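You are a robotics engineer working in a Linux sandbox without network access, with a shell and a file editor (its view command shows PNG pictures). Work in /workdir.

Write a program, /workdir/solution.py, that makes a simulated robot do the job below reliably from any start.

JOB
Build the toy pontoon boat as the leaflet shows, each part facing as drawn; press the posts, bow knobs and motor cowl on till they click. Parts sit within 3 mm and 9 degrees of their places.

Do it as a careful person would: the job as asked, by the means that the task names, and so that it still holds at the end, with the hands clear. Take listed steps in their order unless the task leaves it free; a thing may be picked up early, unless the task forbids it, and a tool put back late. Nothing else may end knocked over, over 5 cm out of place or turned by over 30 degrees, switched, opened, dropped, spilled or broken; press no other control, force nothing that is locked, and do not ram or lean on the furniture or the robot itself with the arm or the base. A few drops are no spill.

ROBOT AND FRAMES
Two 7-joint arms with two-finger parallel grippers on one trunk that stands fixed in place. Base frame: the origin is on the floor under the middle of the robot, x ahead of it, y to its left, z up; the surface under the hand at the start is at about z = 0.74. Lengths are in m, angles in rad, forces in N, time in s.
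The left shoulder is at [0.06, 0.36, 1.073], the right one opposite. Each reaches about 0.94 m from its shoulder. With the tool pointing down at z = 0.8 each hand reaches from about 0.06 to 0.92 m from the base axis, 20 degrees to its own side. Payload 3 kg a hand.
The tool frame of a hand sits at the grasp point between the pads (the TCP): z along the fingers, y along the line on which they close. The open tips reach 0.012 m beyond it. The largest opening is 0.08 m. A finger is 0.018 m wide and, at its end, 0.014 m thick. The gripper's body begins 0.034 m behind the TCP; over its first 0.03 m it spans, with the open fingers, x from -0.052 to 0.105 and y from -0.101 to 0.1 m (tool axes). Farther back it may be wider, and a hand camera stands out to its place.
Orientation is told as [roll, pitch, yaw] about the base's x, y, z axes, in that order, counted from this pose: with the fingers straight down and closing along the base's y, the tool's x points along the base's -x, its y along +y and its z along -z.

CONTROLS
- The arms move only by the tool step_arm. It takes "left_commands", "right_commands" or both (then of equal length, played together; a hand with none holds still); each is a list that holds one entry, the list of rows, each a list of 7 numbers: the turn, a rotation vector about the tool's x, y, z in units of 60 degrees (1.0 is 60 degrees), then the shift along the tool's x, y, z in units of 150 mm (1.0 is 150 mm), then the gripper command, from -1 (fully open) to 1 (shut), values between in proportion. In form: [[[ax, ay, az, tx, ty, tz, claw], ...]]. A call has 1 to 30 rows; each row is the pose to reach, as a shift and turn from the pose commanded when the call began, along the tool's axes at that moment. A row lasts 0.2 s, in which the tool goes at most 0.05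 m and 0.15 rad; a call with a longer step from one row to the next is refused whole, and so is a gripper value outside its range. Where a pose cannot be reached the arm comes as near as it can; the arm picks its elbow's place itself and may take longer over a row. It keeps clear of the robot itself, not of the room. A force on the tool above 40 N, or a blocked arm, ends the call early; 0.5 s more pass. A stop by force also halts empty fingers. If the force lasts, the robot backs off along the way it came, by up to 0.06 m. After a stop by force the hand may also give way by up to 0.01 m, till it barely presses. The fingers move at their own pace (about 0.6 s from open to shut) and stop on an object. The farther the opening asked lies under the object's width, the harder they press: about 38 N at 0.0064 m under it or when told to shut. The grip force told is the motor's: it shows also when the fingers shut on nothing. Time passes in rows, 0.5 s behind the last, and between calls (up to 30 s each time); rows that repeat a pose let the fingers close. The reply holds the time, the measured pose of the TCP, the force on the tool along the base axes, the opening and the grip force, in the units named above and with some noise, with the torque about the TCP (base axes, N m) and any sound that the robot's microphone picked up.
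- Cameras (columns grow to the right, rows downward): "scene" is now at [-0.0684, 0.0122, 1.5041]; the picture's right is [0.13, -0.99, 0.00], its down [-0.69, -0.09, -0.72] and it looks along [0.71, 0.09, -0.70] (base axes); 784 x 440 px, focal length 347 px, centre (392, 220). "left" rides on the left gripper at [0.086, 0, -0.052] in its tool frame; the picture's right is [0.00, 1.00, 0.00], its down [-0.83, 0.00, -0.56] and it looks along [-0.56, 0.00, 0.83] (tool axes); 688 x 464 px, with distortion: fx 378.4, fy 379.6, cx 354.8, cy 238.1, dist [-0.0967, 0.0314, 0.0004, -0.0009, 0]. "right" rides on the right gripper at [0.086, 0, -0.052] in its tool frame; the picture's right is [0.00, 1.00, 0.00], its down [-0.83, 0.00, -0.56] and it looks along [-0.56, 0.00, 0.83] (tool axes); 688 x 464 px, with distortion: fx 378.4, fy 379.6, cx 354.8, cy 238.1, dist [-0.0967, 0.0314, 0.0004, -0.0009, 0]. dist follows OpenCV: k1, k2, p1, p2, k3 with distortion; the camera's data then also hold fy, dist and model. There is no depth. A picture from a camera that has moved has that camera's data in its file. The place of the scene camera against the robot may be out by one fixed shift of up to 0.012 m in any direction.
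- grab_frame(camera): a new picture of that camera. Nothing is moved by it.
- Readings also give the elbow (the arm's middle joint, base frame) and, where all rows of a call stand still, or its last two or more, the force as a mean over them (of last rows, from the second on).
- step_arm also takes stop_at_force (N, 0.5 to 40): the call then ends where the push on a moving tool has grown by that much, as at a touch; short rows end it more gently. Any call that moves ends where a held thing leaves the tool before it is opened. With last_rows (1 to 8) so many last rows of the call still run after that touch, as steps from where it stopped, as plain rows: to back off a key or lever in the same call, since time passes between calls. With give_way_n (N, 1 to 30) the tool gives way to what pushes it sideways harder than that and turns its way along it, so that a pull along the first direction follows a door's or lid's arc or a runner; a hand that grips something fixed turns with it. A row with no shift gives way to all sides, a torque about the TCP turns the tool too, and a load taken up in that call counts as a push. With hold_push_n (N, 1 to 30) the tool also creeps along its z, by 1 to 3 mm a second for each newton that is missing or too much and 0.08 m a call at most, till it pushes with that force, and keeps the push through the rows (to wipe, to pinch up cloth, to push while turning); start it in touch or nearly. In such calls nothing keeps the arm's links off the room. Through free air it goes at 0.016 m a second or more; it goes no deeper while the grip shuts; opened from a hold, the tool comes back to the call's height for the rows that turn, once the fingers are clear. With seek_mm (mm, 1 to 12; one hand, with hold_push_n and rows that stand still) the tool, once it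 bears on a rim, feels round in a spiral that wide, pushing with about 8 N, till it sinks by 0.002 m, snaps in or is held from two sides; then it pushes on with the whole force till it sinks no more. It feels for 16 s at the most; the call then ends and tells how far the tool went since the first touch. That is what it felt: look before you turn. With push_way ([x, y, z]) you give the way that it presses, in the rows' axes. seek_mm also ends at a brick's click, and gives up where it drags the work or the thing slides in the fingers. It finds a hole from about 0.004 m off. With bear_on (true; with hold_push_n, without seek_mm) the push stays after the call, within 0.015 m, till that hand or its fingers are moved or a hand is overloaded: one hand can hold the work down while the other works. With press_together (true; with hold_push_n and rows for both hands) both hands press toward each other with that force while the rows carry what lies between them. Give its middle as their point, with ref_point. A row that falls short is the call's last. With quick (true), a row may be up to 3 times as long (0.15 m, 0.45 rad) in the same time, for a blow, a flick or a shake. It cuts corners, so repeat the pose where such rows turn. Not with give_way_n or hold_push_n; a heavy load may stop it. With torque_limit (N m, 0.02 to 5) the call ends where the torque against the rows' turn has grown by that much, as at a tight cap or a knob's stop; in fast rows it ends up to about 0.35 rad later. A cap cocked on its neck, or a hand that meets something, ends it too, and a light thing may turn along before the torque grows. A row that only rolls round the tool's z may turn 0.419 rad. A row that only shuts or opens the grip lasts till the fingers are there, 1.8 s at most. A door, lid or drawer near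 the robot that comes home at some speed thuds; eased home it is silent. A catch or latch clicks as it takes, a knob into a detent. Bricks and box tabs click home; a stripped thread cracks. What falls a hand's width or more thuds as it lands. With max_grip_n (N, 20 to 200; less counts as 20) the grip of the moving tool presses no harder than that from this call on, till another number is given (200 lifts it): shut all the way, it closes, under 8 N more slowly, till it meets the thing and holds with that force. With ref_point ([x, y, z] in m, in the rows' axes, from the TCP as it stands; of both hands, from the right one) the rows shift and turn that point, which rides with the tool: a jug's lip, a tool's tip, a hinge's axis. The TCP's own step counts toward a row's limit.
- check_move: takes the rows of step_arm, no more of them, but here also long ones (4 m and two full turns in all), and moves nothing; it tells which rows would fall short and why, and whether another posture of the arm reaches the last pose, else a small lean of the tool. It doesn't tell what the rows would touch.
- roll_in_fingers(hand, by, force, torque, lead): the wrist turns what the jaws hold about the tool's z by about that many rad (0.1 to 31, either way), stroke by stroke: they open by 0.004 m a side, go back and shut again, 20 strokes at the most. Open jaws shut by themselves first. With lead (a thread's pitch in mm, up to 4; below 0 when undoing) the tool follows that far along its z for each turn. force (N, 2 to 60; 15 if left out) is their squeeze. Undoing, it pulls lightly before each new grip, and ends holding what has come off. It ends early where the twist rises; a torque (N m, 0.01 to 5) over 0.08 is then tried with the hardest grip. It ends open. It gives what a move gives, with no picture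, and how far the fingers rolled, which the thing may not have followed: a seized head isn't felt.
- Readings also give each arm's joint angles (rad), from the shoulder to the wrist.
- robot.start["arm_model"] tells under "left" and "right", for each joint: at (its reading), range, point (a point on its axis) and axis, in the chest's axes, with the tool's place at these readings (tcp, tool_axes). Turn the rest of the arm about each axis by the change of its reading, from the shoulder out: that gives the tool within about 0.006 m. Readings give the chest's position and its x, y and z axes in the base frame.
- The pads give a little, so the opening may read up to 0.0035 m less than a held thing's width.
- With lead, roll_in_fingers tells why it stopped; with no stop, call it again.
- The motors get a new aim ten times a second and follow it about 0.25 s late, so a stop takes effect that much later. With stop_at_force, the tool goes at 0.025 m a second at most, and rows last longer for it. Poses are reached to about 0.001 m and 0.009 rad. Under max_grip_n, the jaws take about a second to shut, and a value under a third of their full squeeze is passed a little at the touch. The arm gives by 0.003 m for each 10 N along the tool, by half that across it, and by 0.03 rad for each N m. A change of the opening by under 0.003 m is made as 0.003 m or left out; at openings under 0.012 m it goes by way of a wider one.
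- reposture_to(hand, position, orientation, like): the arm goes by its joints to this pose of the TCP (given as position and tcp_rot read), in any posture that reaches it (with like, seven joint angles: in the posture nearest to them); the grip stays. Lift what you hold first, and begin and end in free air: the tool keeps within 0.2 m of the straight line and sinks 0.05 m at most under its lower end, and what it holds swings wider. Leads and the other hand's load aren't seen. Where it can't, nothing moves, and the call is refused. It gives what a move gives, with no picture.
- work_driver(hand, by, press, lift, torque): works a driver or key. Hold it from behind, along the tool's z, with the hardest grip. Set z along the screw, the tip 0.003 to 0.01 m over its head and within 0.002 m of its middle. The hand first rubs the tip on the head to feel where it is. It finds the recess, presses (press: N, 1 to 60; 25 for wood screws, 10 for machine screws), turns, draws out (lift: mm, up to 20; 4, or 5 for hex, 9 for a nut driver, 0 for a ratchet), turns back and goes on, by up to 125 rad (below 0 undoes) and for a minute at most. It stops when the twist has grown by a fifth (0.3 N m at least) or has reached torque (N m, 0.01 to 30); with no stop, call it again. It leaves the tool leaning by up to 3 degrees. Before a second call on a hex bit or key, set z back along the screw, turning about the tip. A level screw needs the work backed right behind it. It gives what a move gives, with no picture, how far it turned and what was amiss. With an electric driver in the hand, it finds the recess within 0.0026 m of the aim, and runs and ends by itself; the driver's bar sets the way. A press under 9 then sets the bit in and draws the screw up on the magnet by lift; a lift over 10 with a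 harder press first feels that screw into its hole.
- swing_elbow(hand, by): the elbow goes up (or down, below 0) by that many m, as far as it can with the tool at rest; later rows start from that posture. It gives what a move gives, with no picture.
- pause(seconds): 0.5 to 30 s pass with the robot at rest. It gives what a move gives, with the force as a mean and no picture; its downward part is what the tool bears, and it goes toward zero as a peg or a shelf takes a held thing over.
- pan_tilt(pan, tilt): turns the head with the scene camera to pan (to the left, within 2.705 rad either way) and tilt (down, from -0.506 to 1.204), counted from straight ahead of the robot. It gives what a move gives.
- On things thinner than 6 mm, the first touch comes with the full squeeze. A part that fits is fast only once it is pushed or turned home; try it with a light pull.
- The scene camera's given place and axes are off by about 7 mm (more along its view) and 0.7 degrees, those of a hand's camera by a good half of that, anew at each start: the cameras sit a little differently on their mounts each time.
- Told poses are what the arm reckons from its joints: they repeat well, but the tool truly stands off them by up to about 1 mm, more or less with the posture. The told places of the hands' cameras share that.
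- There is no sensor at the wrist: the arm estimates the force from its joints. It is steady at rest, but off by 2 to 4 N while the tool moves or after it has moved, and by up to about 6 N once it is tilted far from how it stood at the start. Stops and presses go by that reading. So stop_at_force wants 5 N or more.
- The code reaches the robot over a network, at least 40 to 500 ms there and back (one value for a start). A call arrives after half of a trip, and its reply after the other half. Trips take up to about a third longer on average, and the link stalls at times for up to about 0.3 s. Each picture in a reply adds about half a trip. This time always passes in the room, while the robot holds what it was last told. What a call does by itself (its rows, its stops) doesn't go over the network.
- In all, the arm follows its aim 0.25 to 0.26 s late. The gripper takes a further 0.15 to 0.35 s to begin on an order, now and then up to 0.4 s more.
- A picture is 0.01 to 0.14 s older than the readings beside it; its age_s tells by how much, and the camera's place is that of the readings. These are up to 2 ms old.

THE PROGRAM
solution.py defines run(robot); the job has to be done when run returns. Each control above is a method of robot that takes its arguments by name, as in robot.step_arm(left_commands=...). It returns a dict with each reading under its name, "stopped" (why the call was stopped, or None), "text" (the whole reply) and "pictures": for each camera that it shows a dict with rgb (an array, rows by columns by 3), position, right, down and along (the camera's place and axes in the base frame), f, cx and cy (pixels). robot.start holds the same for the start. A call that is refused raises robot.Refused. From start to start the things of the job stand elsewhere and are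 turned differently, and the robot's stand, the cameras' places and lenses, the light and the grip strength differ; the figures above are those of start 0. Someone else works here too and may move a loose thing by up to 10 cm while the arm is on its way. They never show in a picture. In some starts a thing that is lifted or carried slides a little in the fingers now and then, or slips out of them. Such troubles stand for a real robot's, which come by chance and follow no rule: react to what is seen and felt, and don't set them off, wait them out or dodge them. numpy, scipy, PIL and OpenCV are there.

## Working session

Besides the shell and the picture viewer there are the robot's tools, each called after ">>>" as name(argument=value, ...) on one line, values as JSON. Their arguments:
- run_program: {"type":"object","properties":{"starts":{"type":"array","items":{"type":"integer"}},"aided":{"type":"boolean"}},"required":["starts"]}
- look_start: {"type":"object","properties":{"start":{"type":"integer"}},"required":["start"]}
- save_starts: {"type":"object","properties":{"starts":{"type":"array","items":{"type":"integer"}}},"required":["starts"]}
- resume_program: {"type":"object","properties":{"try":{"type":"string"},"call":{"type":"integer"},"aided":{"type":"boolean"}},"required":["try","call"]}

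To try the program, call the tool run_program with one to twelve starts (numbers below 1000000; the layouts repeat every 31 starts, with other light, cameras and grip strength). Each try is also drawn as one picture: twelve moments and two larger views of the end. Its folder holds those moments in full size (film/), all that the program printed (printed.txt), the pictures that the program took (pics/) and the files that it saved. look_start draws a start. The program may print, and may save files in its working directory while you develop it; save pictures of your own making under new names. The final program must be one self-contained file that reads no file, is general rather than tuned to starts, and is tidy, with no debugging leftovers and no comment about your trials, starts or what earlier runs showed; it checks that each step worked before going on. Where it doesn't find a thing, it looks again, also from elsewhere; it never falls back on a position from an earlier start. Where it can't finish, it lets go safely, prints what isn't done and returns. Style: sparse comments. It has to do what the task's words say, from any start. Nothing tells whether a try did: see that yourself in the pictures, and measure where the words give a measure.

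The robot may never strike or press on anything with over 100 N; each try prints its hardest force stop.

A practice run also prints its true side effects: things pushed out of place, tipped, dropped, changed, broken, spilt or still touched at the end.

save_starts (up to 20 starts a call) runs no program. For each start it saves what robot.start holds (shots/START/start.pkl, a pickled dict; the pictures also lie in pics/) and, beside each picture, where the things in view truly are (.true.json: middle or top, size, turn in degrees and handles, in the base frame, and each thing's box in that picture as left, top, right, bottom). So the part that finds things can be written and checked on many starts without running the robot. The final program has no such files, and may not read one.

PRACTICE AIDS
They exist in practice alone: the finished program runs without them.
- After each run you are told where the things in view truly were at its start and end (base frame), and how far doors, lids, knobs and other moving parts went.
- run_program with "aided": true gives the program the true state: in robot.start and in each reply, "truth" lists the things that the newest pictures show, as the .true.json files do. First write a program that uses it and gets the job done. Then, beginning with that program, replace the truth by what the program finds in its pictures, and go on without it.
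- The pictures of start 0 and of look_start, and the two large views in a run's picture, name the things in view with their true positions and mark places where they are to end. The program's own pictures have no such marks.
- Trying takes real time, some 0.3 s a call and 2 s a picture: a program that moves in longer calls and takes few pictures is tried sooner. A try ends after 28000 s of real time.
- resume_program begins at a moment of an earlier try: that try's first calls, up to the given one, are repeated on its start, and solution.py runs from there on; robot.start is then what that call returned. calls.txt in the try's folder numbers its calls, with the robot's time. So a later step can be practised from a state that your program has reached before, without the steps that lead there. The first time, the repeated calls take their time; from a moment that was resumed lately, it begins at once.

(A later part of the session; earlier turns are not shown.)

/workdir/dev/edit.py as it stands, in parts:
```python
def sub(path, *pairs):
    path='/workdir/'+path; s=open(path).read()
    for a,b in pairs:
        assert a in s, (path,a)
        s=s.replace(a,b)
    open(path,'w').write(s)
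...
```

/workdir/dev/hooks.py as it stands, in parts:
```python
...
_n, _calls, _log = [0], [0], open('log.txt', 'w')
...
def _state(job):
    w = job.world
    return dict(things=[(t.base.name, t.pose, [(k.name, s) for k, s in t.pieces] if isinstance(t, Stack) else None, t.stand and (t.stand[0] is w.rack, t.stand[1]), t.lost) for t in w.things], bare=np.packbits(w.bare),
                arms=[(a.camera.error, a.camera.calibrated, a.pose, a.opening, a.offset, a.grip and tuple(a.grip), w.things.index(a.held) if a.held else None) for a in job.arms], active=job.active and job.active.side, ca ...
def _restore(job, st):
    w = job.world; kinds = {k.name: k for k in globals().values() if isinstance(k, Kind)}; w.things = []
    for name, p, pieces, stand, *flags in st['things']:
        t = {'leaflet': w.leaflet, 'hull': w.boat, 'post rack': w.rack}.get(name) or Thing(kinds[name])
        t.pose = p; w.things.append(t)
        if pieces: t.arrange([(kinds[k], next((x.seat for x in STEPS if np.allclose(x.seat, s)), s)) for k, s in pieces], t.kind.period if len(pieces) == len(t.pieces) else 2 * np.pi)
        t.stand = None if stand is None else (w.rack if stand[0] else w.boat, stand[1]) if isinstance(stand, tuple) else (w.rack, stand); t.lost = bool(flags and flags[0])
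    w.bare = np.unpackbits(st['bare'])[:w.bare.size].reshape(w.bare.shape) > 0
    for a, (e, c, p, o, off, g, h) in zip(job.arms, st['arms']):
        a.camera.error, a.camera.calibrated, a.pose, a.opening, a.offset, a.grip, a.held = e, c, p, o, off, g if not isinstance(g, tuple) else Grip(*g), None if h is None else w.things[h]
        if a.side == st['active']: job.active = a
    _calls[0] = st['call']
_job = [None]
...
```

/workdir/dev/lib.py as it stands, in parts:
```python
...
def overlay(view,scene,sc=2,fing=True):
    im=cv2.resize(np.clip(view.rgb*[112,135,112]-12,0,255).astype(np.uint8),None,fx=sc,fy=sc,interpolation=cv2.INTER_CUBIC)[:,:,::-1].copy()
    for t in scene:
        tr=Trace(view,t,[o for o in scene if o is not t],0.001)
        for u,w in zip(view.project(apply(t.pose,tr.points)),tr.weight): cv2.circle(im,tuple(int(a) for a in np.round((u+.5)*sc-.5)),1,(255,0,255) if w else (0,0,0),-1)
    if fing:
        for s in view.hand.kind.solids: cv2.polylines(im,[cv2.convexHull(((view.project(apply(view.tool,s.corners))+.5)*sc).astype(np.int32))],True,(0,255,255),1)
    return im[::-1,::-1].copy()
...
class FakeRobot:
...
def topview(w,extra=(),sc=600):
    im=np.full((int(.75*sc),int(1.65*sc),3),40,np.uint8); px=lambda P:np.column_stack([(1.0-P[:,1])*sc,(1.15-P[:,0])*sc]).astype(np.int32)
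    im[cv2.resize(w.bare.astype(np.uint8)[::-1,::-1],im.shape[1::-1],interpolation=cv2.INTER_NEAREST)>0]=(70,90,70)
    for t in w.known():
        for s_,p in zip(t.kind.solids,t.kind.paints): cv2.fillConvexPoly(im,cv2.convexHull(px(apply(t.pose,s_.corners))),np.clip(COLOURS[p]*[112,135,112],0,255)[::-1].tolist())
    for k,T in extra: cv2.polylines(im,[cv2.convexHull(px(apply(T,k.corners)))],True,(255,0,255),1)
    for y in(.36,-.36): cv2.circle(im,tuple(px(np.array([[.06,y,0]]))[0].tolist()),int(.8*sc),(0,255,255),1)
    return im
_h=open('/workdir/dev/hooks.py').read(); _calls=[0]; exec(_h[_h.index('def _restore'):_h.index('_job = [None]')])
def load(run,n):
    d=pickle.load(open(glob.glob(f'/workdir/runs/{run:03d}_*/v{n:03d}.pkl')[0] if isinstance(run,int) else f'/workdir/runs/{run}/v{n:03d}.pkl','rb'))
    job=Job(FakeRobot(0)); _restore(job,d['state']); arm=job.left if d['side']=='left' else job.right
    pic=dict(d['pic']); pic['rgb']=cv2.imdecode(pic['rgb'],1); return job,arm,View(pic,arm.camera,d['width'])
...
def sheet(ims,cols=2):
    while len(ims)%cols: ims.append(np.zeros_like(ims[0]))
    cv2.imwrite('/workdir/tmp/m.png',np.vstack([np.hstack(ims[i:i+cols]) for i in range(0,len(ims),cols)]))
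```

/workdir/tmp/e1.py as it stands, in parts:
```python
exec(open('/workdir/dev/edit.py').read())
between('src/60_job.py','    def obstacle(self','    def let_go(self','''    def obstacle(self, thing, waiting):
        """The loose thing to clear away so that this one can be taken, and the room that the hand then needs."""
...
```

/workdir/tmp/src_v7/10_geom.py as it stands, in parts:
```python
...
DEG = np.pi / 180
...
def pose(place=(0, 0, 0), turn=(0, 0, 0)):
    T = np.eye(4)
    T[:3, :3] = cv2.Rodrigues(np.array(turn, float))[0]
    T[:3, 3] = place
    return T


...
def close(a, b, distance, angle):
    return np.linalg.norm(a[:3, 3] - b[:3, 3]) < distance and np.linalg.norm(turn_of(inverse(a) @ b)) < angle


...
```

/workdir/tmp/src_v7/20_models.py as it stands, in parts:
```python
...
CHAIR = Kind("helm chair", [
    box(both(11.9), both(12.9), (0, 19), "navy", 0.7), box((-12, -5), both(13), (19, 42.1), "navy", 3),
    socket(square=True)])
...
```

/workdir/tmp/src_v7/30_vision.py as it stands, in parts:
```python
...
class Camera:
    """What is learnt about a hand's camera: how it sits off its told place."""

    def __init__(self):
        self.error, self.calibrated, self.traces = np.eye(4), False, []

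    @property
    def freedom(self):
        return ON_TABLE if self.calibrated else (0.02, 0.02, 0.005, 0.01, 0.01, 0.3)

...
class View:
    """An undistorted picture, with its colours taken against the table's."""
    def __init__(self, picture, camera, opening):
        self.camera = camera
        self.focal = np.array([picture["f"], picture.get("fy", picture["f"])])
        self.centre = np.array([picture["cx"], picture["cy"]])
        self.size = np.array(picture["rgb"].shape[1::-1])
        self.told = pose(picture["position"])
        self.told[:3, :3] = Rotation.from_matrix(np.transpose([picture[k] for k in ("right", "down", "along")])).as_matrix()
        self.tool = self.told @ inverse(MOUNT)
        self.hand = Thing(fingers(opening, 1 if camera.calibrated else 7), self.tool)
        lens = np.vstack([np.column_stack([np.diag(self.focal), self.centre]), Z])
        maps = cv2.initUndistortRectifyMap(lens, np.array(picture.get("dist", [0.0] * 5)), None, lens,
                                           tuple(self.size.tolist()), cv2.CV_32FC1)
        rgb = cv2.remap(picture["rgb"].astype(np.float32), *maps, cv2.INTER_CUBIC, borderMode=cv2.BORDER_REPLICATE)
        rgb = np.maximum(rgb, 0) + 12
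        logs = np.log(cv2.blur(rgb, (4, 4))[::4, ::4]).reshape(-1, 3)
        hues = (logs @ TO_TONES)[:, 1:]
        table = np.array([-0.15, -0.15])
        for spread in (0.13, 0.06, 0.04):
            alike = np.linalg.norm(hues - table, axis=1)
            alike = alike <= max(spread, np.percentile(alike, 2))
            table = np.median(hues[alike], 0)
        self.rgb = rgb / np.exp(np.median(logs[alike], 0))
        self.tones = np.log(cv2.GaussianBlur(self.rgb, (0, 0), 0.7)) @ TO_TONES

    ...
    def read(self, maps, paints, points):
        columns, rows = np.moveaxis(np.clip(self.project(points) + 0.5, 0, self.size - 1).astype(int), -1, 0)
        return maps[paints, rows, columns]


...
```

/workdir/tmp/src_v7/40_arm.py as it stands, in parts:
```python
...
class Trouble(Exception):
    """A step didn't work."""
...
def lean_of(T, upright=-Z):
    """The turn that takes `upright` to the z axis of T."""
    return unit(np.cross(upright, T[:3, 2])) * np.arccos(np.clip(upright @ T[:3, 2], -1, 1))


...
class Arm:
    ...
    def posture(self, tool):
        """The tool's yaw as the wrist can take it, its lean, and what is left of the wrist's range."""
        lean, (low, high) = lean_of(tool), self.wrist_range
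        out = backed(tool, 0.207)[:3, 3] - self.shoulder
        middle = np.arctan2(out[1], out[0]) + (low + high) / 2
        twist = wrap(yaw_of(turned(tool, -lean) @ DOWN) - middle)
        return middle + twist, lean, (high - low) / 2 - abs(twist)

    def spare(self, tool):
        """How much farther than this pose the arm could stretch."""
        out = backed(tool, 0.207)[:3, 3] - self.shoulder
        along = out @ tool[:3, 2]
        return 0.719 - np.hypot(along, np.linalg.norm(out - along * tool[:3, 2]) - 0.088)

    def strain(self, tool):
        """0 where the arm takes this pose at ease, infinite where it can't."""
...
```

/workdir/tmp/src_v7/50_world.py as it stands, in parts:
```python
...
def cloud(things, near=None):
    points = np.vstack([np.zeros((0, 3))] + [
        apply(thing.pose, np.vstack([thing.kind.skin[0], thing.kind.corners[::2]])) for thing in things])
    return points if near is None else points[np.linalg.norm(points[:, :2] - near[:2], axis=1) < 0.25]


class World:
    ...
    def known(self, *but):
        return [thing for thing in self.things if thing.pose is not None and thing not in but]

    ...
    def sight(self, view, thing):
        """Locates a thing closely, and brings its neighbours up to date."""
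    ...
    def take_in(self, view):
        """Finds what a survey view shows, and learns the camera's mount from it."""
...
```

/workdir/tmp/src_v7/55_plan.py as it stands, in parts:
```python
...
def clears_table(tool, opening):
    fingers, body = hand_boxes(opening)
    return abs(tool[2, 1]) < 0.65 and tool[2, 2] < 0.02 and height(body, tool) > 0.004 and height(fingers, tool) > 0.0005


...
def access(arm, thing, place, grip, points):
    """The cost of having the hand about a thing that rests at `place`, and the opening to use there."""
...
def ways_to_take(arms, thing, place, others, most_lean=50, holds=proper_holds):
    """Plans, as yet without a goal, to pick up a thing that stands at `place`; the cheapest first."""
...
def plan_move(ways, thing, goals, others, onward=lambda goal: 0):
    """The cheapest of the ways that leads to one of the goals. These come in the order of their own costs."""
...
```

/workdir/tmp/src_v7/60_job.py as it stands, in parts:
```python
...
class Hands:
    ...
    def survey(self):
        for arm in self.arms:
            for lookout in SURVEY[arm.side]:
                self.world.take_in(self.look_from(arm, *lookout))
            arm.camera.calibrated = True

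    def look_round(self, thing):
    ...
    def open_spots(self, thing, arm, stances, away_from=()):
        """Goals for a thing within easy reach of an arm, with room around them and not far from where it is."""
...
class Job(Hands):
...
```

```bash
cd /workdir && python3 - <<'E'
exec(open('/workdir/dev/edit.py').read())
sub('src/30_vision.py',('''how it sits off its told place."""''','''how it sits off its told place, and in which hue it sees the table."""'''),
("self.error, self.calibrated, self.traces = np.eye(4), False, []","self.error, self.calibrated, self.traces, self.hues = np.eye(4), False, [], []"),
("""        table = np.array([-0.15, -0.15])
        for spread in (0.13, 0.06, 0.04):
""","""        if not camera.calibrated:
            some = hues[::37]
            camera.hues.append(some[KDTree(some).query_ball_point(some, 0.05, return_length=True).argmax()])
        table = np.median(camera.hues, 0)
        for spread in (0.1, 0.06, 0.04):
"""))
sub('dev/hooks.py',("active=job.active and job.active.side,","hues=[list(a.camera.hues) for a in job.arms], active=job.active and job.active.side,"),
("    _calls[0] = st['call']","    for a, h in zip(job.arms, st.get('hues', [[(-.15, -.15)]] * 2)): a.camera.hues = list(h)\n    _calls[0] = st['call']"))
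sub('src/60_job.py',("""            arm.camera.calibrated = True
""","""            if len(arm.camera.traces) < 6:
                raise Trouble(f"the {arm.side} camera makes out too few parts")
            arm.camera.calibrated = True
"""))
E
cat > dev/t_survey.py <<'E'
# t_survey.py RUN: replays the survey of a run
exec(open('/workdir/dev/lib.py').read())
for run in sys.argv[1:]:
    job=Job(FakeRobot(0)); w=job.world; t0=time.time()
    for n in range(1,15):
        d=pickle.load(open(f'runs/{run}/v{n:03d}.pkl','rb')); arm=job.left if d['side']=='left' else job.right
        pic=dict(d['pic']); pic['rgb']=cv2.imdecode(pic['rgb'],1); w.take_in(View(pic,arm.camera,d['width']))
    print(run,len(w.known()),[t.kind.name for t in w.things if t.lost or t.pose is None],[(len(a.camera.traces),np.median(a.camera.hues,0).round(2),(a.camera.error[:3,3]*1e3).round(1)) for a in job.arms],'%.0fs'%(time.time()-t0))
E
timeout 550 python3 dev/t_survey.py 030_start47 030_start17 028_start16
sed -n '/^\[39[0-9]\] pick/,/^\[447\]/p' runs/030_start17/log.txt | grep -v "as muc\|as mu \[" | cut -c1-190
```

```text
030_start47 18 [] [(33, array([-0.14, -0.17], dtype=float32), array([3.2, 0.5, 2. ])), (50, array([-0.3 , -0.08], dtype=float32), array([0.5, 2.3, 2.8]))] 24s
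030_start17 18 [] [(23, array([-0.16, -0.11], dtype=float32), array([-0.5,  0.9,  4.1])), (53, array([-0.18, -0.12], dtype=float32), array([-0.6, -2.2,  5.7]))] 62s
028_start16 18 [] [(29, array([-0.1 , -0.14], dtype=float32), array([-0. , -3.4, -6.3])), (45, array([-0.1 , -0.14], dtype=float32), array([ 1.3,  1.6, -1.9]))] 43s
[391] pick helm chair left at [ 691. -116.  740.] yaw -87 cost 0.35 lean 10 open 23 grip [-8.5   0.   36.38] to [589. 184. 787.] -40  
[393] view 81 left [ 690.9 -107.3  866.1] q [ 0.75  0.93 -0.13  1.23 -0.02  0.86  0.73] w 23.2 cpu 125
[398] view 82 left [ 689.7 -107.1  810.9] q [ 0.74  1.02 -0.12  1.2  -0.02  0.79  0.73] w 23.2 cpu 126
[401]    took off by [ 0.27  0.   -0.18] z 739.4
[402]    picked True w 6.9 [ 1.1  0.2 -0.7]
[403]     step_arm stopped in row 4 (left hand): the held thing left the tool; the comman 0.0 0.0736 [0.6891, -0.1047, 0.843] [0.4998, -0.5999, 1.0286] []
[403] TROUBLE the helm chair has slipped out
[404] STEP 8 helm chair
[404] HUNT helm chair
[405]    park left [ 0.09 -0.11 -0.58  2.29 -0.08  0.94 -0.45]
[405]    parked [ 0.09 -0.11 -0.58  2.29 -0.08  0.94 -0.45] [0.5  0.6  1.03]
[407] view 83 right [ 689.7 -111.8  919.3] q [ 0.46  0.55 -0.1   1.69  0.07  0.9   1.8 ] w 79.6 cpu 126
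[409] view 84 right [ 689.8 -113.6  919. ] q [ 0.27  0.55  0.11  1.69 -0.07  0.9   0.6 ] w 79.6 cpu 126
[411] view 85 right [ 690.9 -114.   919.3] q [-0.02  0.61  0.46  1.67 -0.33  0.94 -1.36] w 79.6 cpu 126
[411]    rummaged 85 4 helm chair True [702. -48. 753.] [ 0. -1.  0.] 0.97/0.91 0.92/0.87 0.93/0.94
[411] pick helm chair right at [712. -67. 753.] yaw 29 cost 3.88 lean 20 open 23 grip [-8.5  -3.29 35.02] to [710. -37. 753.] -151 [ 0. -1.  0.] 
[414] view 86 right [687.2 -38.9 845.7] q [0.34 0.78 0.08 1.51 0.36 0.93 1.24] w 23.5 cpu 137
[417] view 87 right [688.5 -40.  791.2] q [0.34 0.88 0.09 1.49 0.37 0.84 1.21] w 23.5 cpu 137
[422]    took off by [-0.08  0.   -0.13] z 753.1
[423]    picked True w 6.9 [-0.2 -0.8 -2.7]
[426] view 88 right [734.  -63.7 821.7] q [ 0.32  0.92  0.22  1.34 -0.65  0.99 -1.22] w 6.9 cpu 137
[426]    in hand moved [0. 0. 0.] [0. 0. 0.] sh0.13 c0.77 p0.79 e0.75 f1.00 BAD
[431] HUNT helm chair
[434] view 89 right [720.2 -54.5 918.1] q [ 0.58  0.72 -0.19  1.41  0.15  1.02  1.82] w 80.0 cpu 138
[436] view 90 right [719.7 -55.2 919.2] q [ 0.41  0.71  0.03  1.41 -0.03  1.02  0.62] w 80.0 cpu 138
[438] view 91 right [720.1 -55.8 918.8] q [ 0.14  0.75  0.39  1.41 -0.31  1.04 -1.33] w 80.0 cpu 138
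[438]    rummaged 91 4 helm chair True [720. -54. 753.] [ 0. -1.  0.] 0.98/0.87 0.97/0.81 0.93/0.93
[438] pick helm chair right at [710. -35. 753.] yaw -151 cost 10.27 lean 10 open 23 grip [-8.5  -2.29 41.01] to [ 720. -125.  756.] -90 [ 0.   -0.34  0.94] 
[440] view 92 right [736.8 -66.5 845. ] q [ 0.04  0.94  0.46  1.33 -0.24  0.98 -1.6 ] w 22.8 cpu 146
[441]    picked False w 22.8 [-0.8 -1.7  1.2]
[441] pick helm chair right at [709. -35. 753.] yaw -152 cost 10.57 lean 10 open 23 grip [-8.5  -2.29 41.01] to [ 720. -125.  756.] -90 [ 0.   -0.34  0.94] 
[443] view 93 right [737.  -67.8 846.4] q [ 0.04  0.93  0.46  1.33 -0.24  0.97 -1.59] w 22.8 cpu 149
[444]    picked False w 22.8 [-1.4 -0.8 -0.4]
[444] pick helm chair right at [709. -35. 753.] yaw -152 cost 10.94 lean 10 open 23 grip [-8.5  -2.29 41.01] to [ 720. -125.  756.] -90 [ 0.   -0.34  0.94] 
[446] view 94 right [735.9 -67.2 845. ] q [ 0.04  0.93  0.46  1.34 -0.24  0.96 -1.58] w 22.8 cpu 152
[447]    picked False w 22.8 [ 0.1 -2.1  0.1]
```

>>> save_starts(starts=[62,63,64,65,66,67,68,69,70,71,72,73,74,75,76,77,78,79,80,81])

```text
shots/62: start.pkl, pics/000_scene.true.json, pics/000_right.true.json, pics/000_left.true.json
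shots/63: start.pkl, pics/000_scene.true.json, pics/000_right.true.json, pics/000_left.true.json
shots/64: start.pkl, pics/000_scene.true.json, pics/000_right.true.json, pics/000_left.true.json
shots/65: start.pkl, pics/000_scene.true.json, pics/000_right.true.json, pics/000_left.true.json
shots/66: start.pkl, pics/000_scene.true.json, pics/000_right.true.json, pics/000_left.true.json
shots/67: start.pkl, pics/000_scene.true.json, pics/000_right.true.json, pics/000_left.true.json
shots/68: start.pkl, pics/000_scene.true.json, pics/000_right.true.json, pics/000_left.true.json
shots/69: start.pkl, pics/000_scene.true.json, pics/000_right.true.json, pics/000_left.true.json
shots/70: start.pkl, pics/000_scene.true.json, pics/000_right.true.json, pics/000_left.true.json
shots/71: start.pkl, pics/000_scene.true.json, pics/000_right.true.json, pics/000_left.true.json
shots/72: start.pkl, pics/000_scene.true.json, pics/000_right.true.json, pics/000_left.true.json
shots/73: start.pkl, pics/000_scene.true.json, pics/000_right.true.json, pics/000_left.true.json
shots/74: start.pkl, pics/000_scene.true.json, pics/000_right.true.json, pics/000_left.true.json
shots/75: start.pkl, pics/000_scene.true.json, pics/000_right.true.json, pics/000_left.true.json
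shots/76: start.pkl, pics/000_scene.true.json, pics/000_right.true.json, pics/000_left.true.json
shots/77: start.pkl, pics/000_scene.true.json, pics/000_right.true.json, pics/000_left.true.json
shots/78: start.pkl, pics/000_scene.true.json, pics/000_right.true.json, pics/000_left.true.json
shots/79: start.pkl, pics/000_scene.true.json, pics/000_right.true.json, pics/000_left.true.json
shots/80: start.pkl, pics/000_scene.true.json, pics/000_right.true.json, pics/000_left.true.json
shots/81: start.pkl, pics/000_scene.true.json, pics/000_right.true.json, pics/000_left.true.json
```

```bash
cd /workdir && cat > tmp/t1.py <<'E'
exec(open('/workdir/dev/lib.py').read())
job,arm,v=load('030_start17',93); w=job.world; t=next(t for t in w.things if t.kind is CHAIR); others=w.known(t)
ways=ways_to_take([arm],t,t.pose,others,holds=square_holds); print(len(ways))
plan=plan_move(ways,t,job.open_spots(t,arm,rising),others); print(plan.cost,plan.grip.cost,plan.grip.pose)
p0=t.pose.copy(); print(p0)
print(access(arm,t,t.pose,plan.grip,cloud(others,t.middle)))
w.sight(v,t); print(t.pose,t.lost,[o.kind.name for o in w.things if o.lost],close(p0,t.pose,.01,.2))
print(access(arm,t,t.pose,plan.grip,cloud(others,t.middle)))
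tool=t.pose@plan.grip.pose; print(clears_table(tool,plan.grip.width),arm.strain(tool),arm.posture(tool),arm.spare(tool))
for way in ways[:12]: print('%.2f'%way.cost,way.grip.pose[:3,3]*1e3,way.grip.width,np.linalg.norm(lean_of(t.pose@way.grip.pose))/DEG)
sheet([overlay(v,[t],1),cv2.resize(topview(w),(688,464))])
E
timeout 550 python3 tmp/t1.py
```

```text
40
10.16945724450527 1.6175676222129058 [[ 0.     1.     0.    -0.009]
 [ 0.178 -0.     0.984 -0.002]
 [ 0.984  0.    -0.178  0.041]
 [ 0.     0.     0.     1.   ]]
[[-0.88   0.002  0.476  0.709]
 [-0.476 -0.004 -0.88  -0.035]
 [ 0.    -1.     0.005  0.753]
 [ 0.     0.     0.     1.   ]]
(inf, None)
[[-0.88   0.002  0.474  0.709]
 [-0.474 -0.004 -0.88  -0.035]
 [ 0.    -1.     0.005  0.753]
 [ 0.     0.     0.     1.   ]] False [] True
(inf, None)
True 0.0 (np.float64(2.064941476310856), array([ 0.154,  0.083, -0.   ]), np.float64(1.9428001267356225)) 0.05673622963647862
0.60 [-8.5   -0.939 35.004] 0.007 0.0
0.82 [-8.5   -0.939 35.004] 0.007 0.0
0.95 [-8.5   -2.32  35.011] 0.007 10.000000000000012
1.27 [-8.5   -0.911 41.004] 0.007 0.0
1.27 [-8.5   -0.911 41.004] 0.007 0.0
1.43 [-8.5   -2.32  35.011] 0.007 10.00000000000001
1.45 [-8.5   -2.32  35.011] 0.007 10.00000000000001
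1.62 [-8.5   -2.291 41.011] 0.007 10.000000000000012
1.67 [-8.5   -3.294 35.015] 0.007 19.999999999999975
2.06 [-8.5   -2.291 41.011] 0.007 10.00000000000001
2.07 [-8.5   -2.291 41.011] 0.007 10.00000000000001
2.19 [-8.5   -3.265 41.015] 0.007 19.999999999999975
```

View /workdir/tmp/m.png

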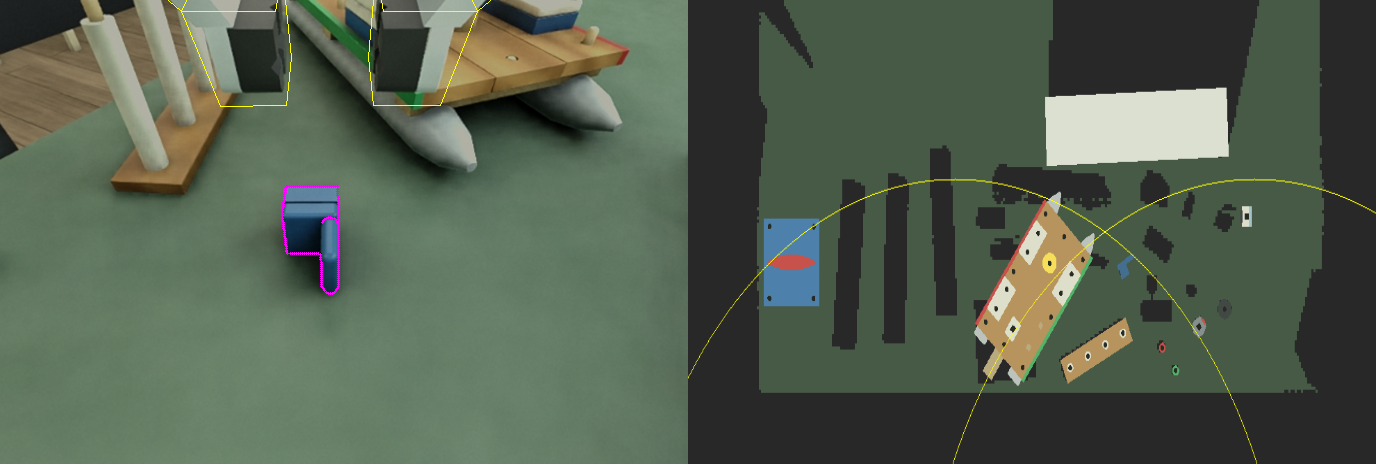

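```bash
cd /workdir && sed -n '/^\[19[0-9]\] STEP/,/^\[230\]/p;/^\[59[0-9]\] pick/,/^\[641\]/p' runs/030_start43/log.txt | grep -v "as muc\|as mu \[\|park" | cut -c1-170;  sed -n '/^\[5[89][0-9]\] STEP/,/^\[641\]/p' runs/030_start43/log.txt | grep -v "as muc\|as mu \[\|park" | cut -c1-170 | head -50
```

```text
[195] STEP 4 toy table
[195] pick toy table right at [ 665. -224.  740.] yaw 1 cost 0.95 lean 10 open 46 grip [ 0.    0.   29.38] to [740.  50. 740.] -30  
[198] view 46 right [ 665.  -224.3  858.8] q [ 0.01  0.48  0.2   2.04  0.09  0.52 -0.97] w 45.4 cpu 70
[203] view 47 right [ 666.  -224.7  804.1] q [ 0.02  0.6   0.19  2.01  0.08  0.43 -0.98] w 45.4 cpu 70
[206]    took off by [-0.26  0.    0.16] z 739.5
[207]    picked True w 30.6 [ 0.3  1.3 -0.9]
[209] view 48 right [740.5  49.8 833.9] q [ 0.56  1.   -0.02  1.19  0.01  0.79  0.01] w 30.6 cpu 71
[209]    in hand moved [-0.18  0.25  0.36] [ 0.05 -0.16 -0.01] sh0.98 c0.63 p0.56 e0.93 f0.91
[214] pick toy table left at [740.  50. 740.] yaw 150 cost 0.00 lean 0 open 48 grip [ 0.  0. 28.] to [757. 256. 788.] -0  
[218] view 49 left [740.5  49.8 857.4] q [ 0.23  0.91  0.28  1.28 -0.26  1.   -2.85] w 48.1 cpu 75
[222] view 50 left [738.5  49.6 803.4] q [ 0.24  0.99  0.27  1.27 -0.28  0.92 -2.84] w 48.1 cpu 76
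[223]    picked False w 48.1 [-0.3 -2.5  1.3]
[223] HUNT toy table
[225] view 51 left [737.4  49.8 915. ] q [ 0.41  0.79  0.03  1.29 -0.03  1.05 -1.47] w 80.0 cpu 77
[227] view 52 left [738.1  49.1 915. ] q [ 0.65  0.82 -0.32  1.28  0.27  1.08  0.48] w 80.0 cpu 77
[230] view 53 left [739.1  49.5 916.2] q [ 0.19  0.83  0.34  1.27 -0.28  1.09 -3.25] w 80.0 cpu 78
[591] pick green bow knob left at [ 649. -183.  740.] yaw 7 cost 0.58 lean 10 open 31 grip [ 0.    0.   17.38] to [812. 196. 787.] 30  
[594] view 121 left [ 646.4 -182.8  846.3] q [ 0.74  1.    0.02  1.13 -0.04  0.83  0.09] w 31.0 cpu 167
[599] view 122 left [ 649.6 -183.2  792. ] q [ 0.74  1.12  0.02  1.07 -0.04  0.78  0.1 ] w 31.0 cpu 167
[603]    took off by [-0.26 -0.    0.17] z 740.5
[604]    picked True w 13.7 [-2.4 -2.6 -0.5]
[606] view 123 left [810.6 197.  842.6] q [ 0.27  0.88 -0.08  1.38  0.1   0.7  -0.11] w 13.7 cpu 167
[606]    in hand moved [-11.77  -0.05   8.97] [-0.1   4.28  0.02] sh0.90 c0.94 p0.94 e0.84 f0.81
[606]    seat [811.24 197.22 787.3 ] -0.31 local [-0.04  0.59] sh0.23 c0.74 p0.39 e0.81 f0.95
[608] view 124 left [798.1 200.7 848.8] q [ 0.27  0.81 -0.07  1.52  0.11  0.57 -0.13] w 13.7 cpu 168
[608]    in hand moved [ 0.04  0.29 -0.01] [ 0.01  0.06 -0.  ] sh0.89 c0.94 p0.94 e0.83 f0.78
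[608]    seat [811.02 197.42 787.44] -0.33 local [-0.03  0.71] sh0.27 c0.68 p0.47 e0.77 f0.66
[610] view 125 left [801.4 200.5 835.7] q [ 0.26  0.84 -0.06  1.5   0.12  0.54 -0.14] w 13.7 cpu 169
[610]    in hand moved [-0.05 -0.11  0.04] [ 0.02  0.04 -0.  ] sh0.90 c0.92 p0.92 e0.81 f0.92
[610]    seat [811.18 197.6  787.33] -0.26 local [-0.35  0.65] sh0.24 c0.75 p0.57 e0.59 f0.52
[613]    push 10 N to 23.7 False
[615] view 126 left [798.2 200.7 850.2] q [ 0.27  0.81 -0.07  1.52  0.11  0.56 -0.12] w 13.7 cpu 169
[615]    in hand moved [ 0.06  0.08 -0.07] [ 0.01  0.05 -0.  ] sh0.89 c0.94 p0.94 e0.83 f0.69
[615]    seat [811.45 197.25 786.97] -0.63 local [-0.12  0.53] sh0.26 c0.70 p0.42 e0.84 f0.74
[617] view 127 left [801.1 200.7 835.7] q [ 0.25  0.84 -0.05  1.51  0.12  0.54 -0.14] w 13.7 cpu 170
[617]    in hand moved [ 0.02  0.04 -0.04] [ 0.01  0.05 -0.  ] sh0.89 c0.93 p0.93 e0.79 f0.91
[617]    seat [811.42 197.4  787.11] -0.35 local [-0.4   0.37] sh0.24 c0.76 p0.59 e0.64 f0.52
[621]    push 10 N to 25.0 False
[623] view 128 left [799.1 200.5 848.7] q [ 0.26  0.81 -0.06  1.52  0.1   0.56 -0.12] w 13.7 cpu 171
[623]    in hand moved [ 0.01 -0.09  0.  ] [ 0.01  0.04 -0.  ] sh0.89 c0.94 p0.94 e0.83 f0.73
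[623]    seat [810.72 197.49 787.14] -0.90 local [0.   0.76] sh0.26 c0.70 p0.45 e0.78 f0.63
[625] view 129 left [798.  201.  823.3] q [ 0.26  0.85 -0.05  1.51  0.11  0.53 -0.14] w 13.7 cpu 172
[625]    in hand moved [-0.07  0.05  0.  ] [ 0.02  0.05 -0.  ] sh0.89 c0.85 p0.85 e0.83 f0.76
[625]    seat [807.4  198.03 787.69] -0.97 local [-0.02  0.72] sh0.22 c0.75 p0.60 e0.76 f0.83
[627] view 130 left [794.7 200.8 824.5] q [ 0.26  0.84 -0.05  1.54  0.1   0.51 -0.13] w 13.7 cpu 172
[627]    in hand moved [-0.01  0.01 -0.01] [ 0.02  0.05 -0.  ] sh0.89 c0.86 p0.87 e0.83 f0.75
[627]    seat [807.72 197.87 787.03] -0.99 local [0.2  0.34] sh0.22 c0.73 p0.40 e0.57 f0.63
[629]    push 10 N to 9.2 False
[631] view 131 left [794.9 201.4 848.7] q [ 0.26  0.8  -0.06  1.55  0.1   0.54 -0.13] w 13.7 cpu 173
[631]    in hand moved [ 0.06 -0.01 -0.03] [ 0.02  0.05 -0.  ] sh0.89 c0.94 p0.95 e0.82 f0.89
[631]    seat [805.47 197.55 786.93] -1.67 local [-0.26  0.44] sh0.26 c0.71 p0.47 e0.78 f0.77
[633] view 132 left [792.1 201.7 822.8] q [ 0.25  0.84 -0.04  1.54  0.1   0.51 -0.14] w 13.7 cpu 174
[633]    in hand moved [-0.   -0.04 -0.01] [ 0.01  0.03 -0.  ] sh0.89 c0.83 p0.84 e0.85 f0.64
[633]    seat [801.05 198.07 787.59] -2.36 local [-0.08  0.62] sh0.22 c0.75 p0.59 e0.74 f0.67
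[635] view 133 left [788.8 201.6 823.6] q [ 0.25  0.83 -0.04  1.57  0.1   0.49 -0.16] w 13.7 cpu 175
[635]    in hand moved [-0.02  0.02 -0.04] [ 0.02  0.04 -0.  ] sh0.89 c0.83 p0.83 e0.84 f0.69
[635] TROUBLE the boat is not in sight
[638]    push 7 N to -52.4 False
[641] STEP 11 green bow knob
[591] STEP 11 green bow knob
[591] pick green bow knob left at [ 649. -183.  740.] yaw 7 cost 0.58 lean 10 open 31 grip [ 0.    0.   17.38] to [812. 196. 787.] 30  
[594] view 121 left [ 646.4 -182.8  846.3] q [ 0.74  1.    0.02  1.13 -0.04  0.83  0.09] w 31.0 cpu 167
[599] view 122 left [ 649.6 -183.2  792. ] q [ 0.74  1.12  0.02  1.07 -0.04  0.78  0.1 ] w 31.0 cpu 167
[603]    took off by [-0.26 -0.    0.17] z 740.5
[604]    picked True w 13.7 [-2.4 -2.6 -0.5]
[606] view 123 left [810.6 197.  842.6] q [ 0.27  0.88 -0.08  1.38  0.1   0.7  -0.11] w 13.7 cpu 167
[606]    in hand moved [-11.77  -0.05   8.97] [-0.1   4.28  0.02] sh0.90 c0.94 p0.94 e0.84 f0.81
[606]    seat [811.24 197.22 787.3 ] -0.31 local [-0.04  0.59] sh0.23 c0.74 p0.39 e0.81 f0.95
[608] view 124 left [798.1 200.7 848.8] q [ 0.27  0.81 -0.07  1.52  0.11  0.57 -0.13] w 13.7 cpu 168
[608]    in hand moved [ 0.04  0.29 -0.01] [ 0.01  0.06 -0.  ] sh0.89 c0.94 p0.94 e0.83 f0.78
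[608]    seat [811.02 197.42 787.44] -0.33 local [-0.03  0.71] sh0.27 c0.68 p0.47 e0.77 f0.66
[610] view 125 left [801.4 200.5 835.7] q [ 0.26  0.84 -0.06  1.5   0.12  0.54 -0.14] w 13.7 cpu 169
[610]    in hand moved [-0.05 -0.11  0.04] [ 0.02  0.04 -0.  ] sh0.90 c0.92 p0.92 e0.81 f0.92
[610]    seat [811.18 197.6  787.33] -0.26 local [-0.35  0.65] sh0.24 c0.75 p0.57 e0.59 f0.52
[613]    push 10 N to 23.7 False
[615] view 126 left [798.2 200.7 850.2] q [ 0.27  0.81 -0.07  1.52  0.11  0.56 -0.12] w 13.7 cpu 169
[615]    in hand moved [ 0.06  0.08 -0.07] [ 0.01  0.05 -0.  ] sh0.89 c0.94 p0.94 e0.83 f0.69
[615]    seat [811.45 197.25 786.97] -0.63 local [-0.12  0.53] sh0.26 c0.70 p0.42 e0.84 f0.74
[617] view 127 left [801.1 200.7 835.7] q [ 0.25  0.84 -0.05  1.51  0.12  0.54 -0.14] w 13.7 cpu 170
[617]    in hand moved [ 0.02  0.04 -0.04] [ 0.01  0.05 -0.  ] sh0.89 c0.93 p0.93 e0.79 f0.91
[617]    seat [811.42 197.4  787.11] -0.35 local [-0.4   0.37] sh0.24 c0.76 p0.59 e0.64 f0.52
[621]    push 10 N to 25.0 False
[623] view 128 left [799.1 200.5 848.7] q [ 0.26  0.81 -0.06  1.52  0.1   0.56 -0.12] w 13.7 cpu 171
[623]    in hand moved [ 0.01 -0.09  0.  ] [ 0.01  0.04 -0.  ] sh0.89 c0.94 p0.94 e0.83 f0.73
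[623]    seat [810.72 197.49 787.14] -0.90 local [0.   0.76] sh0.26 c0.70 p0.45 e0.78 f0.63
[625] view 129 left [798.  201.  823.3] q [ 0.26  0.85 -0.05  1.51  0.11  0.53 -0.14] w 13.7 cpu 172
[625]    in hand moved [-0.07  0.05  0.  ] [ 0.02  0.05 -0.  ] sh0.89 c0.85 p0.85 e0.83 f0.76
[625]    seat [807.4  198.03 787.69] -0.97 local [-0.02  0.72] sh0.22 c0.75 p0.60 e0.76 f0.83
[627] view 130 left [794.7 200.8 824.5] q [ 0.26  0.84 -0.05  1.54  0.1   0.51 -0.13] w 13.7 cpu 172
[627]    in hand moved [-0.01  0.01 -0.01] [ 0.02  0.05 -0.  ] sh0.89 c0.86 p0.87 e0.83 f0.75
[627]    seat [807.72 197.87 787.03] -0.99 local [0.2  0.34] sh0.22 c0.73 p0.40 e0.57 f0.63
[629]    push 10 N to 9.2 False
[631] view 131 left [794.9 201.4 848.7] q [ 0.26  0.8  -0.06  1.55  0.1   0.54 -0.13] w 13.7 cpu 173
[631]    in hand moved [ 0.06 -0.01 -0.03] [ 0.02  0.05 -0.  ] sh0.89 c0.94 p0.95 e0.82 f0.89
[631]    seat [805.47 197.55 786.93] -1.67 local [-0.26  0.44] sh0.26 c0.71 p0.47 e0.78 f0.77
[633] view 132 left [792.1 201.7 822.8] q [ 0.25  0.84 -0.04  1.54  0.1   0.51 -0.14] w 13.7 cpu 174
[633]    in hand moved [-0.   -0.04 -0.01] [ 0.01  0.03 -0.  ] sh0.89 c0.83 p0.84 e0.85 f0.64
[633]    seat [801.05 198.07 787.59] -2.36 local [-0.08  0.62] sh0.22 c0.75 p0.59 e0.74 f0.67
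[635] view 133 left [788.8 201.6 823.6] q [ 0.25  0.83 -0.04  1.57  0.1   0.49 -0.16] w 13.7 cpu 175
[635]    in hand moved [-0.02  0.02 -0.04] [ 0.02  0.04 -0.  ] sh0.89 c0.83 p0.83 e0.84 f0.69
[635] TROUBLE the boat is not in sight
[638]    push 7 N to -52.4 False
[641] STEP 11 green bow knob
```

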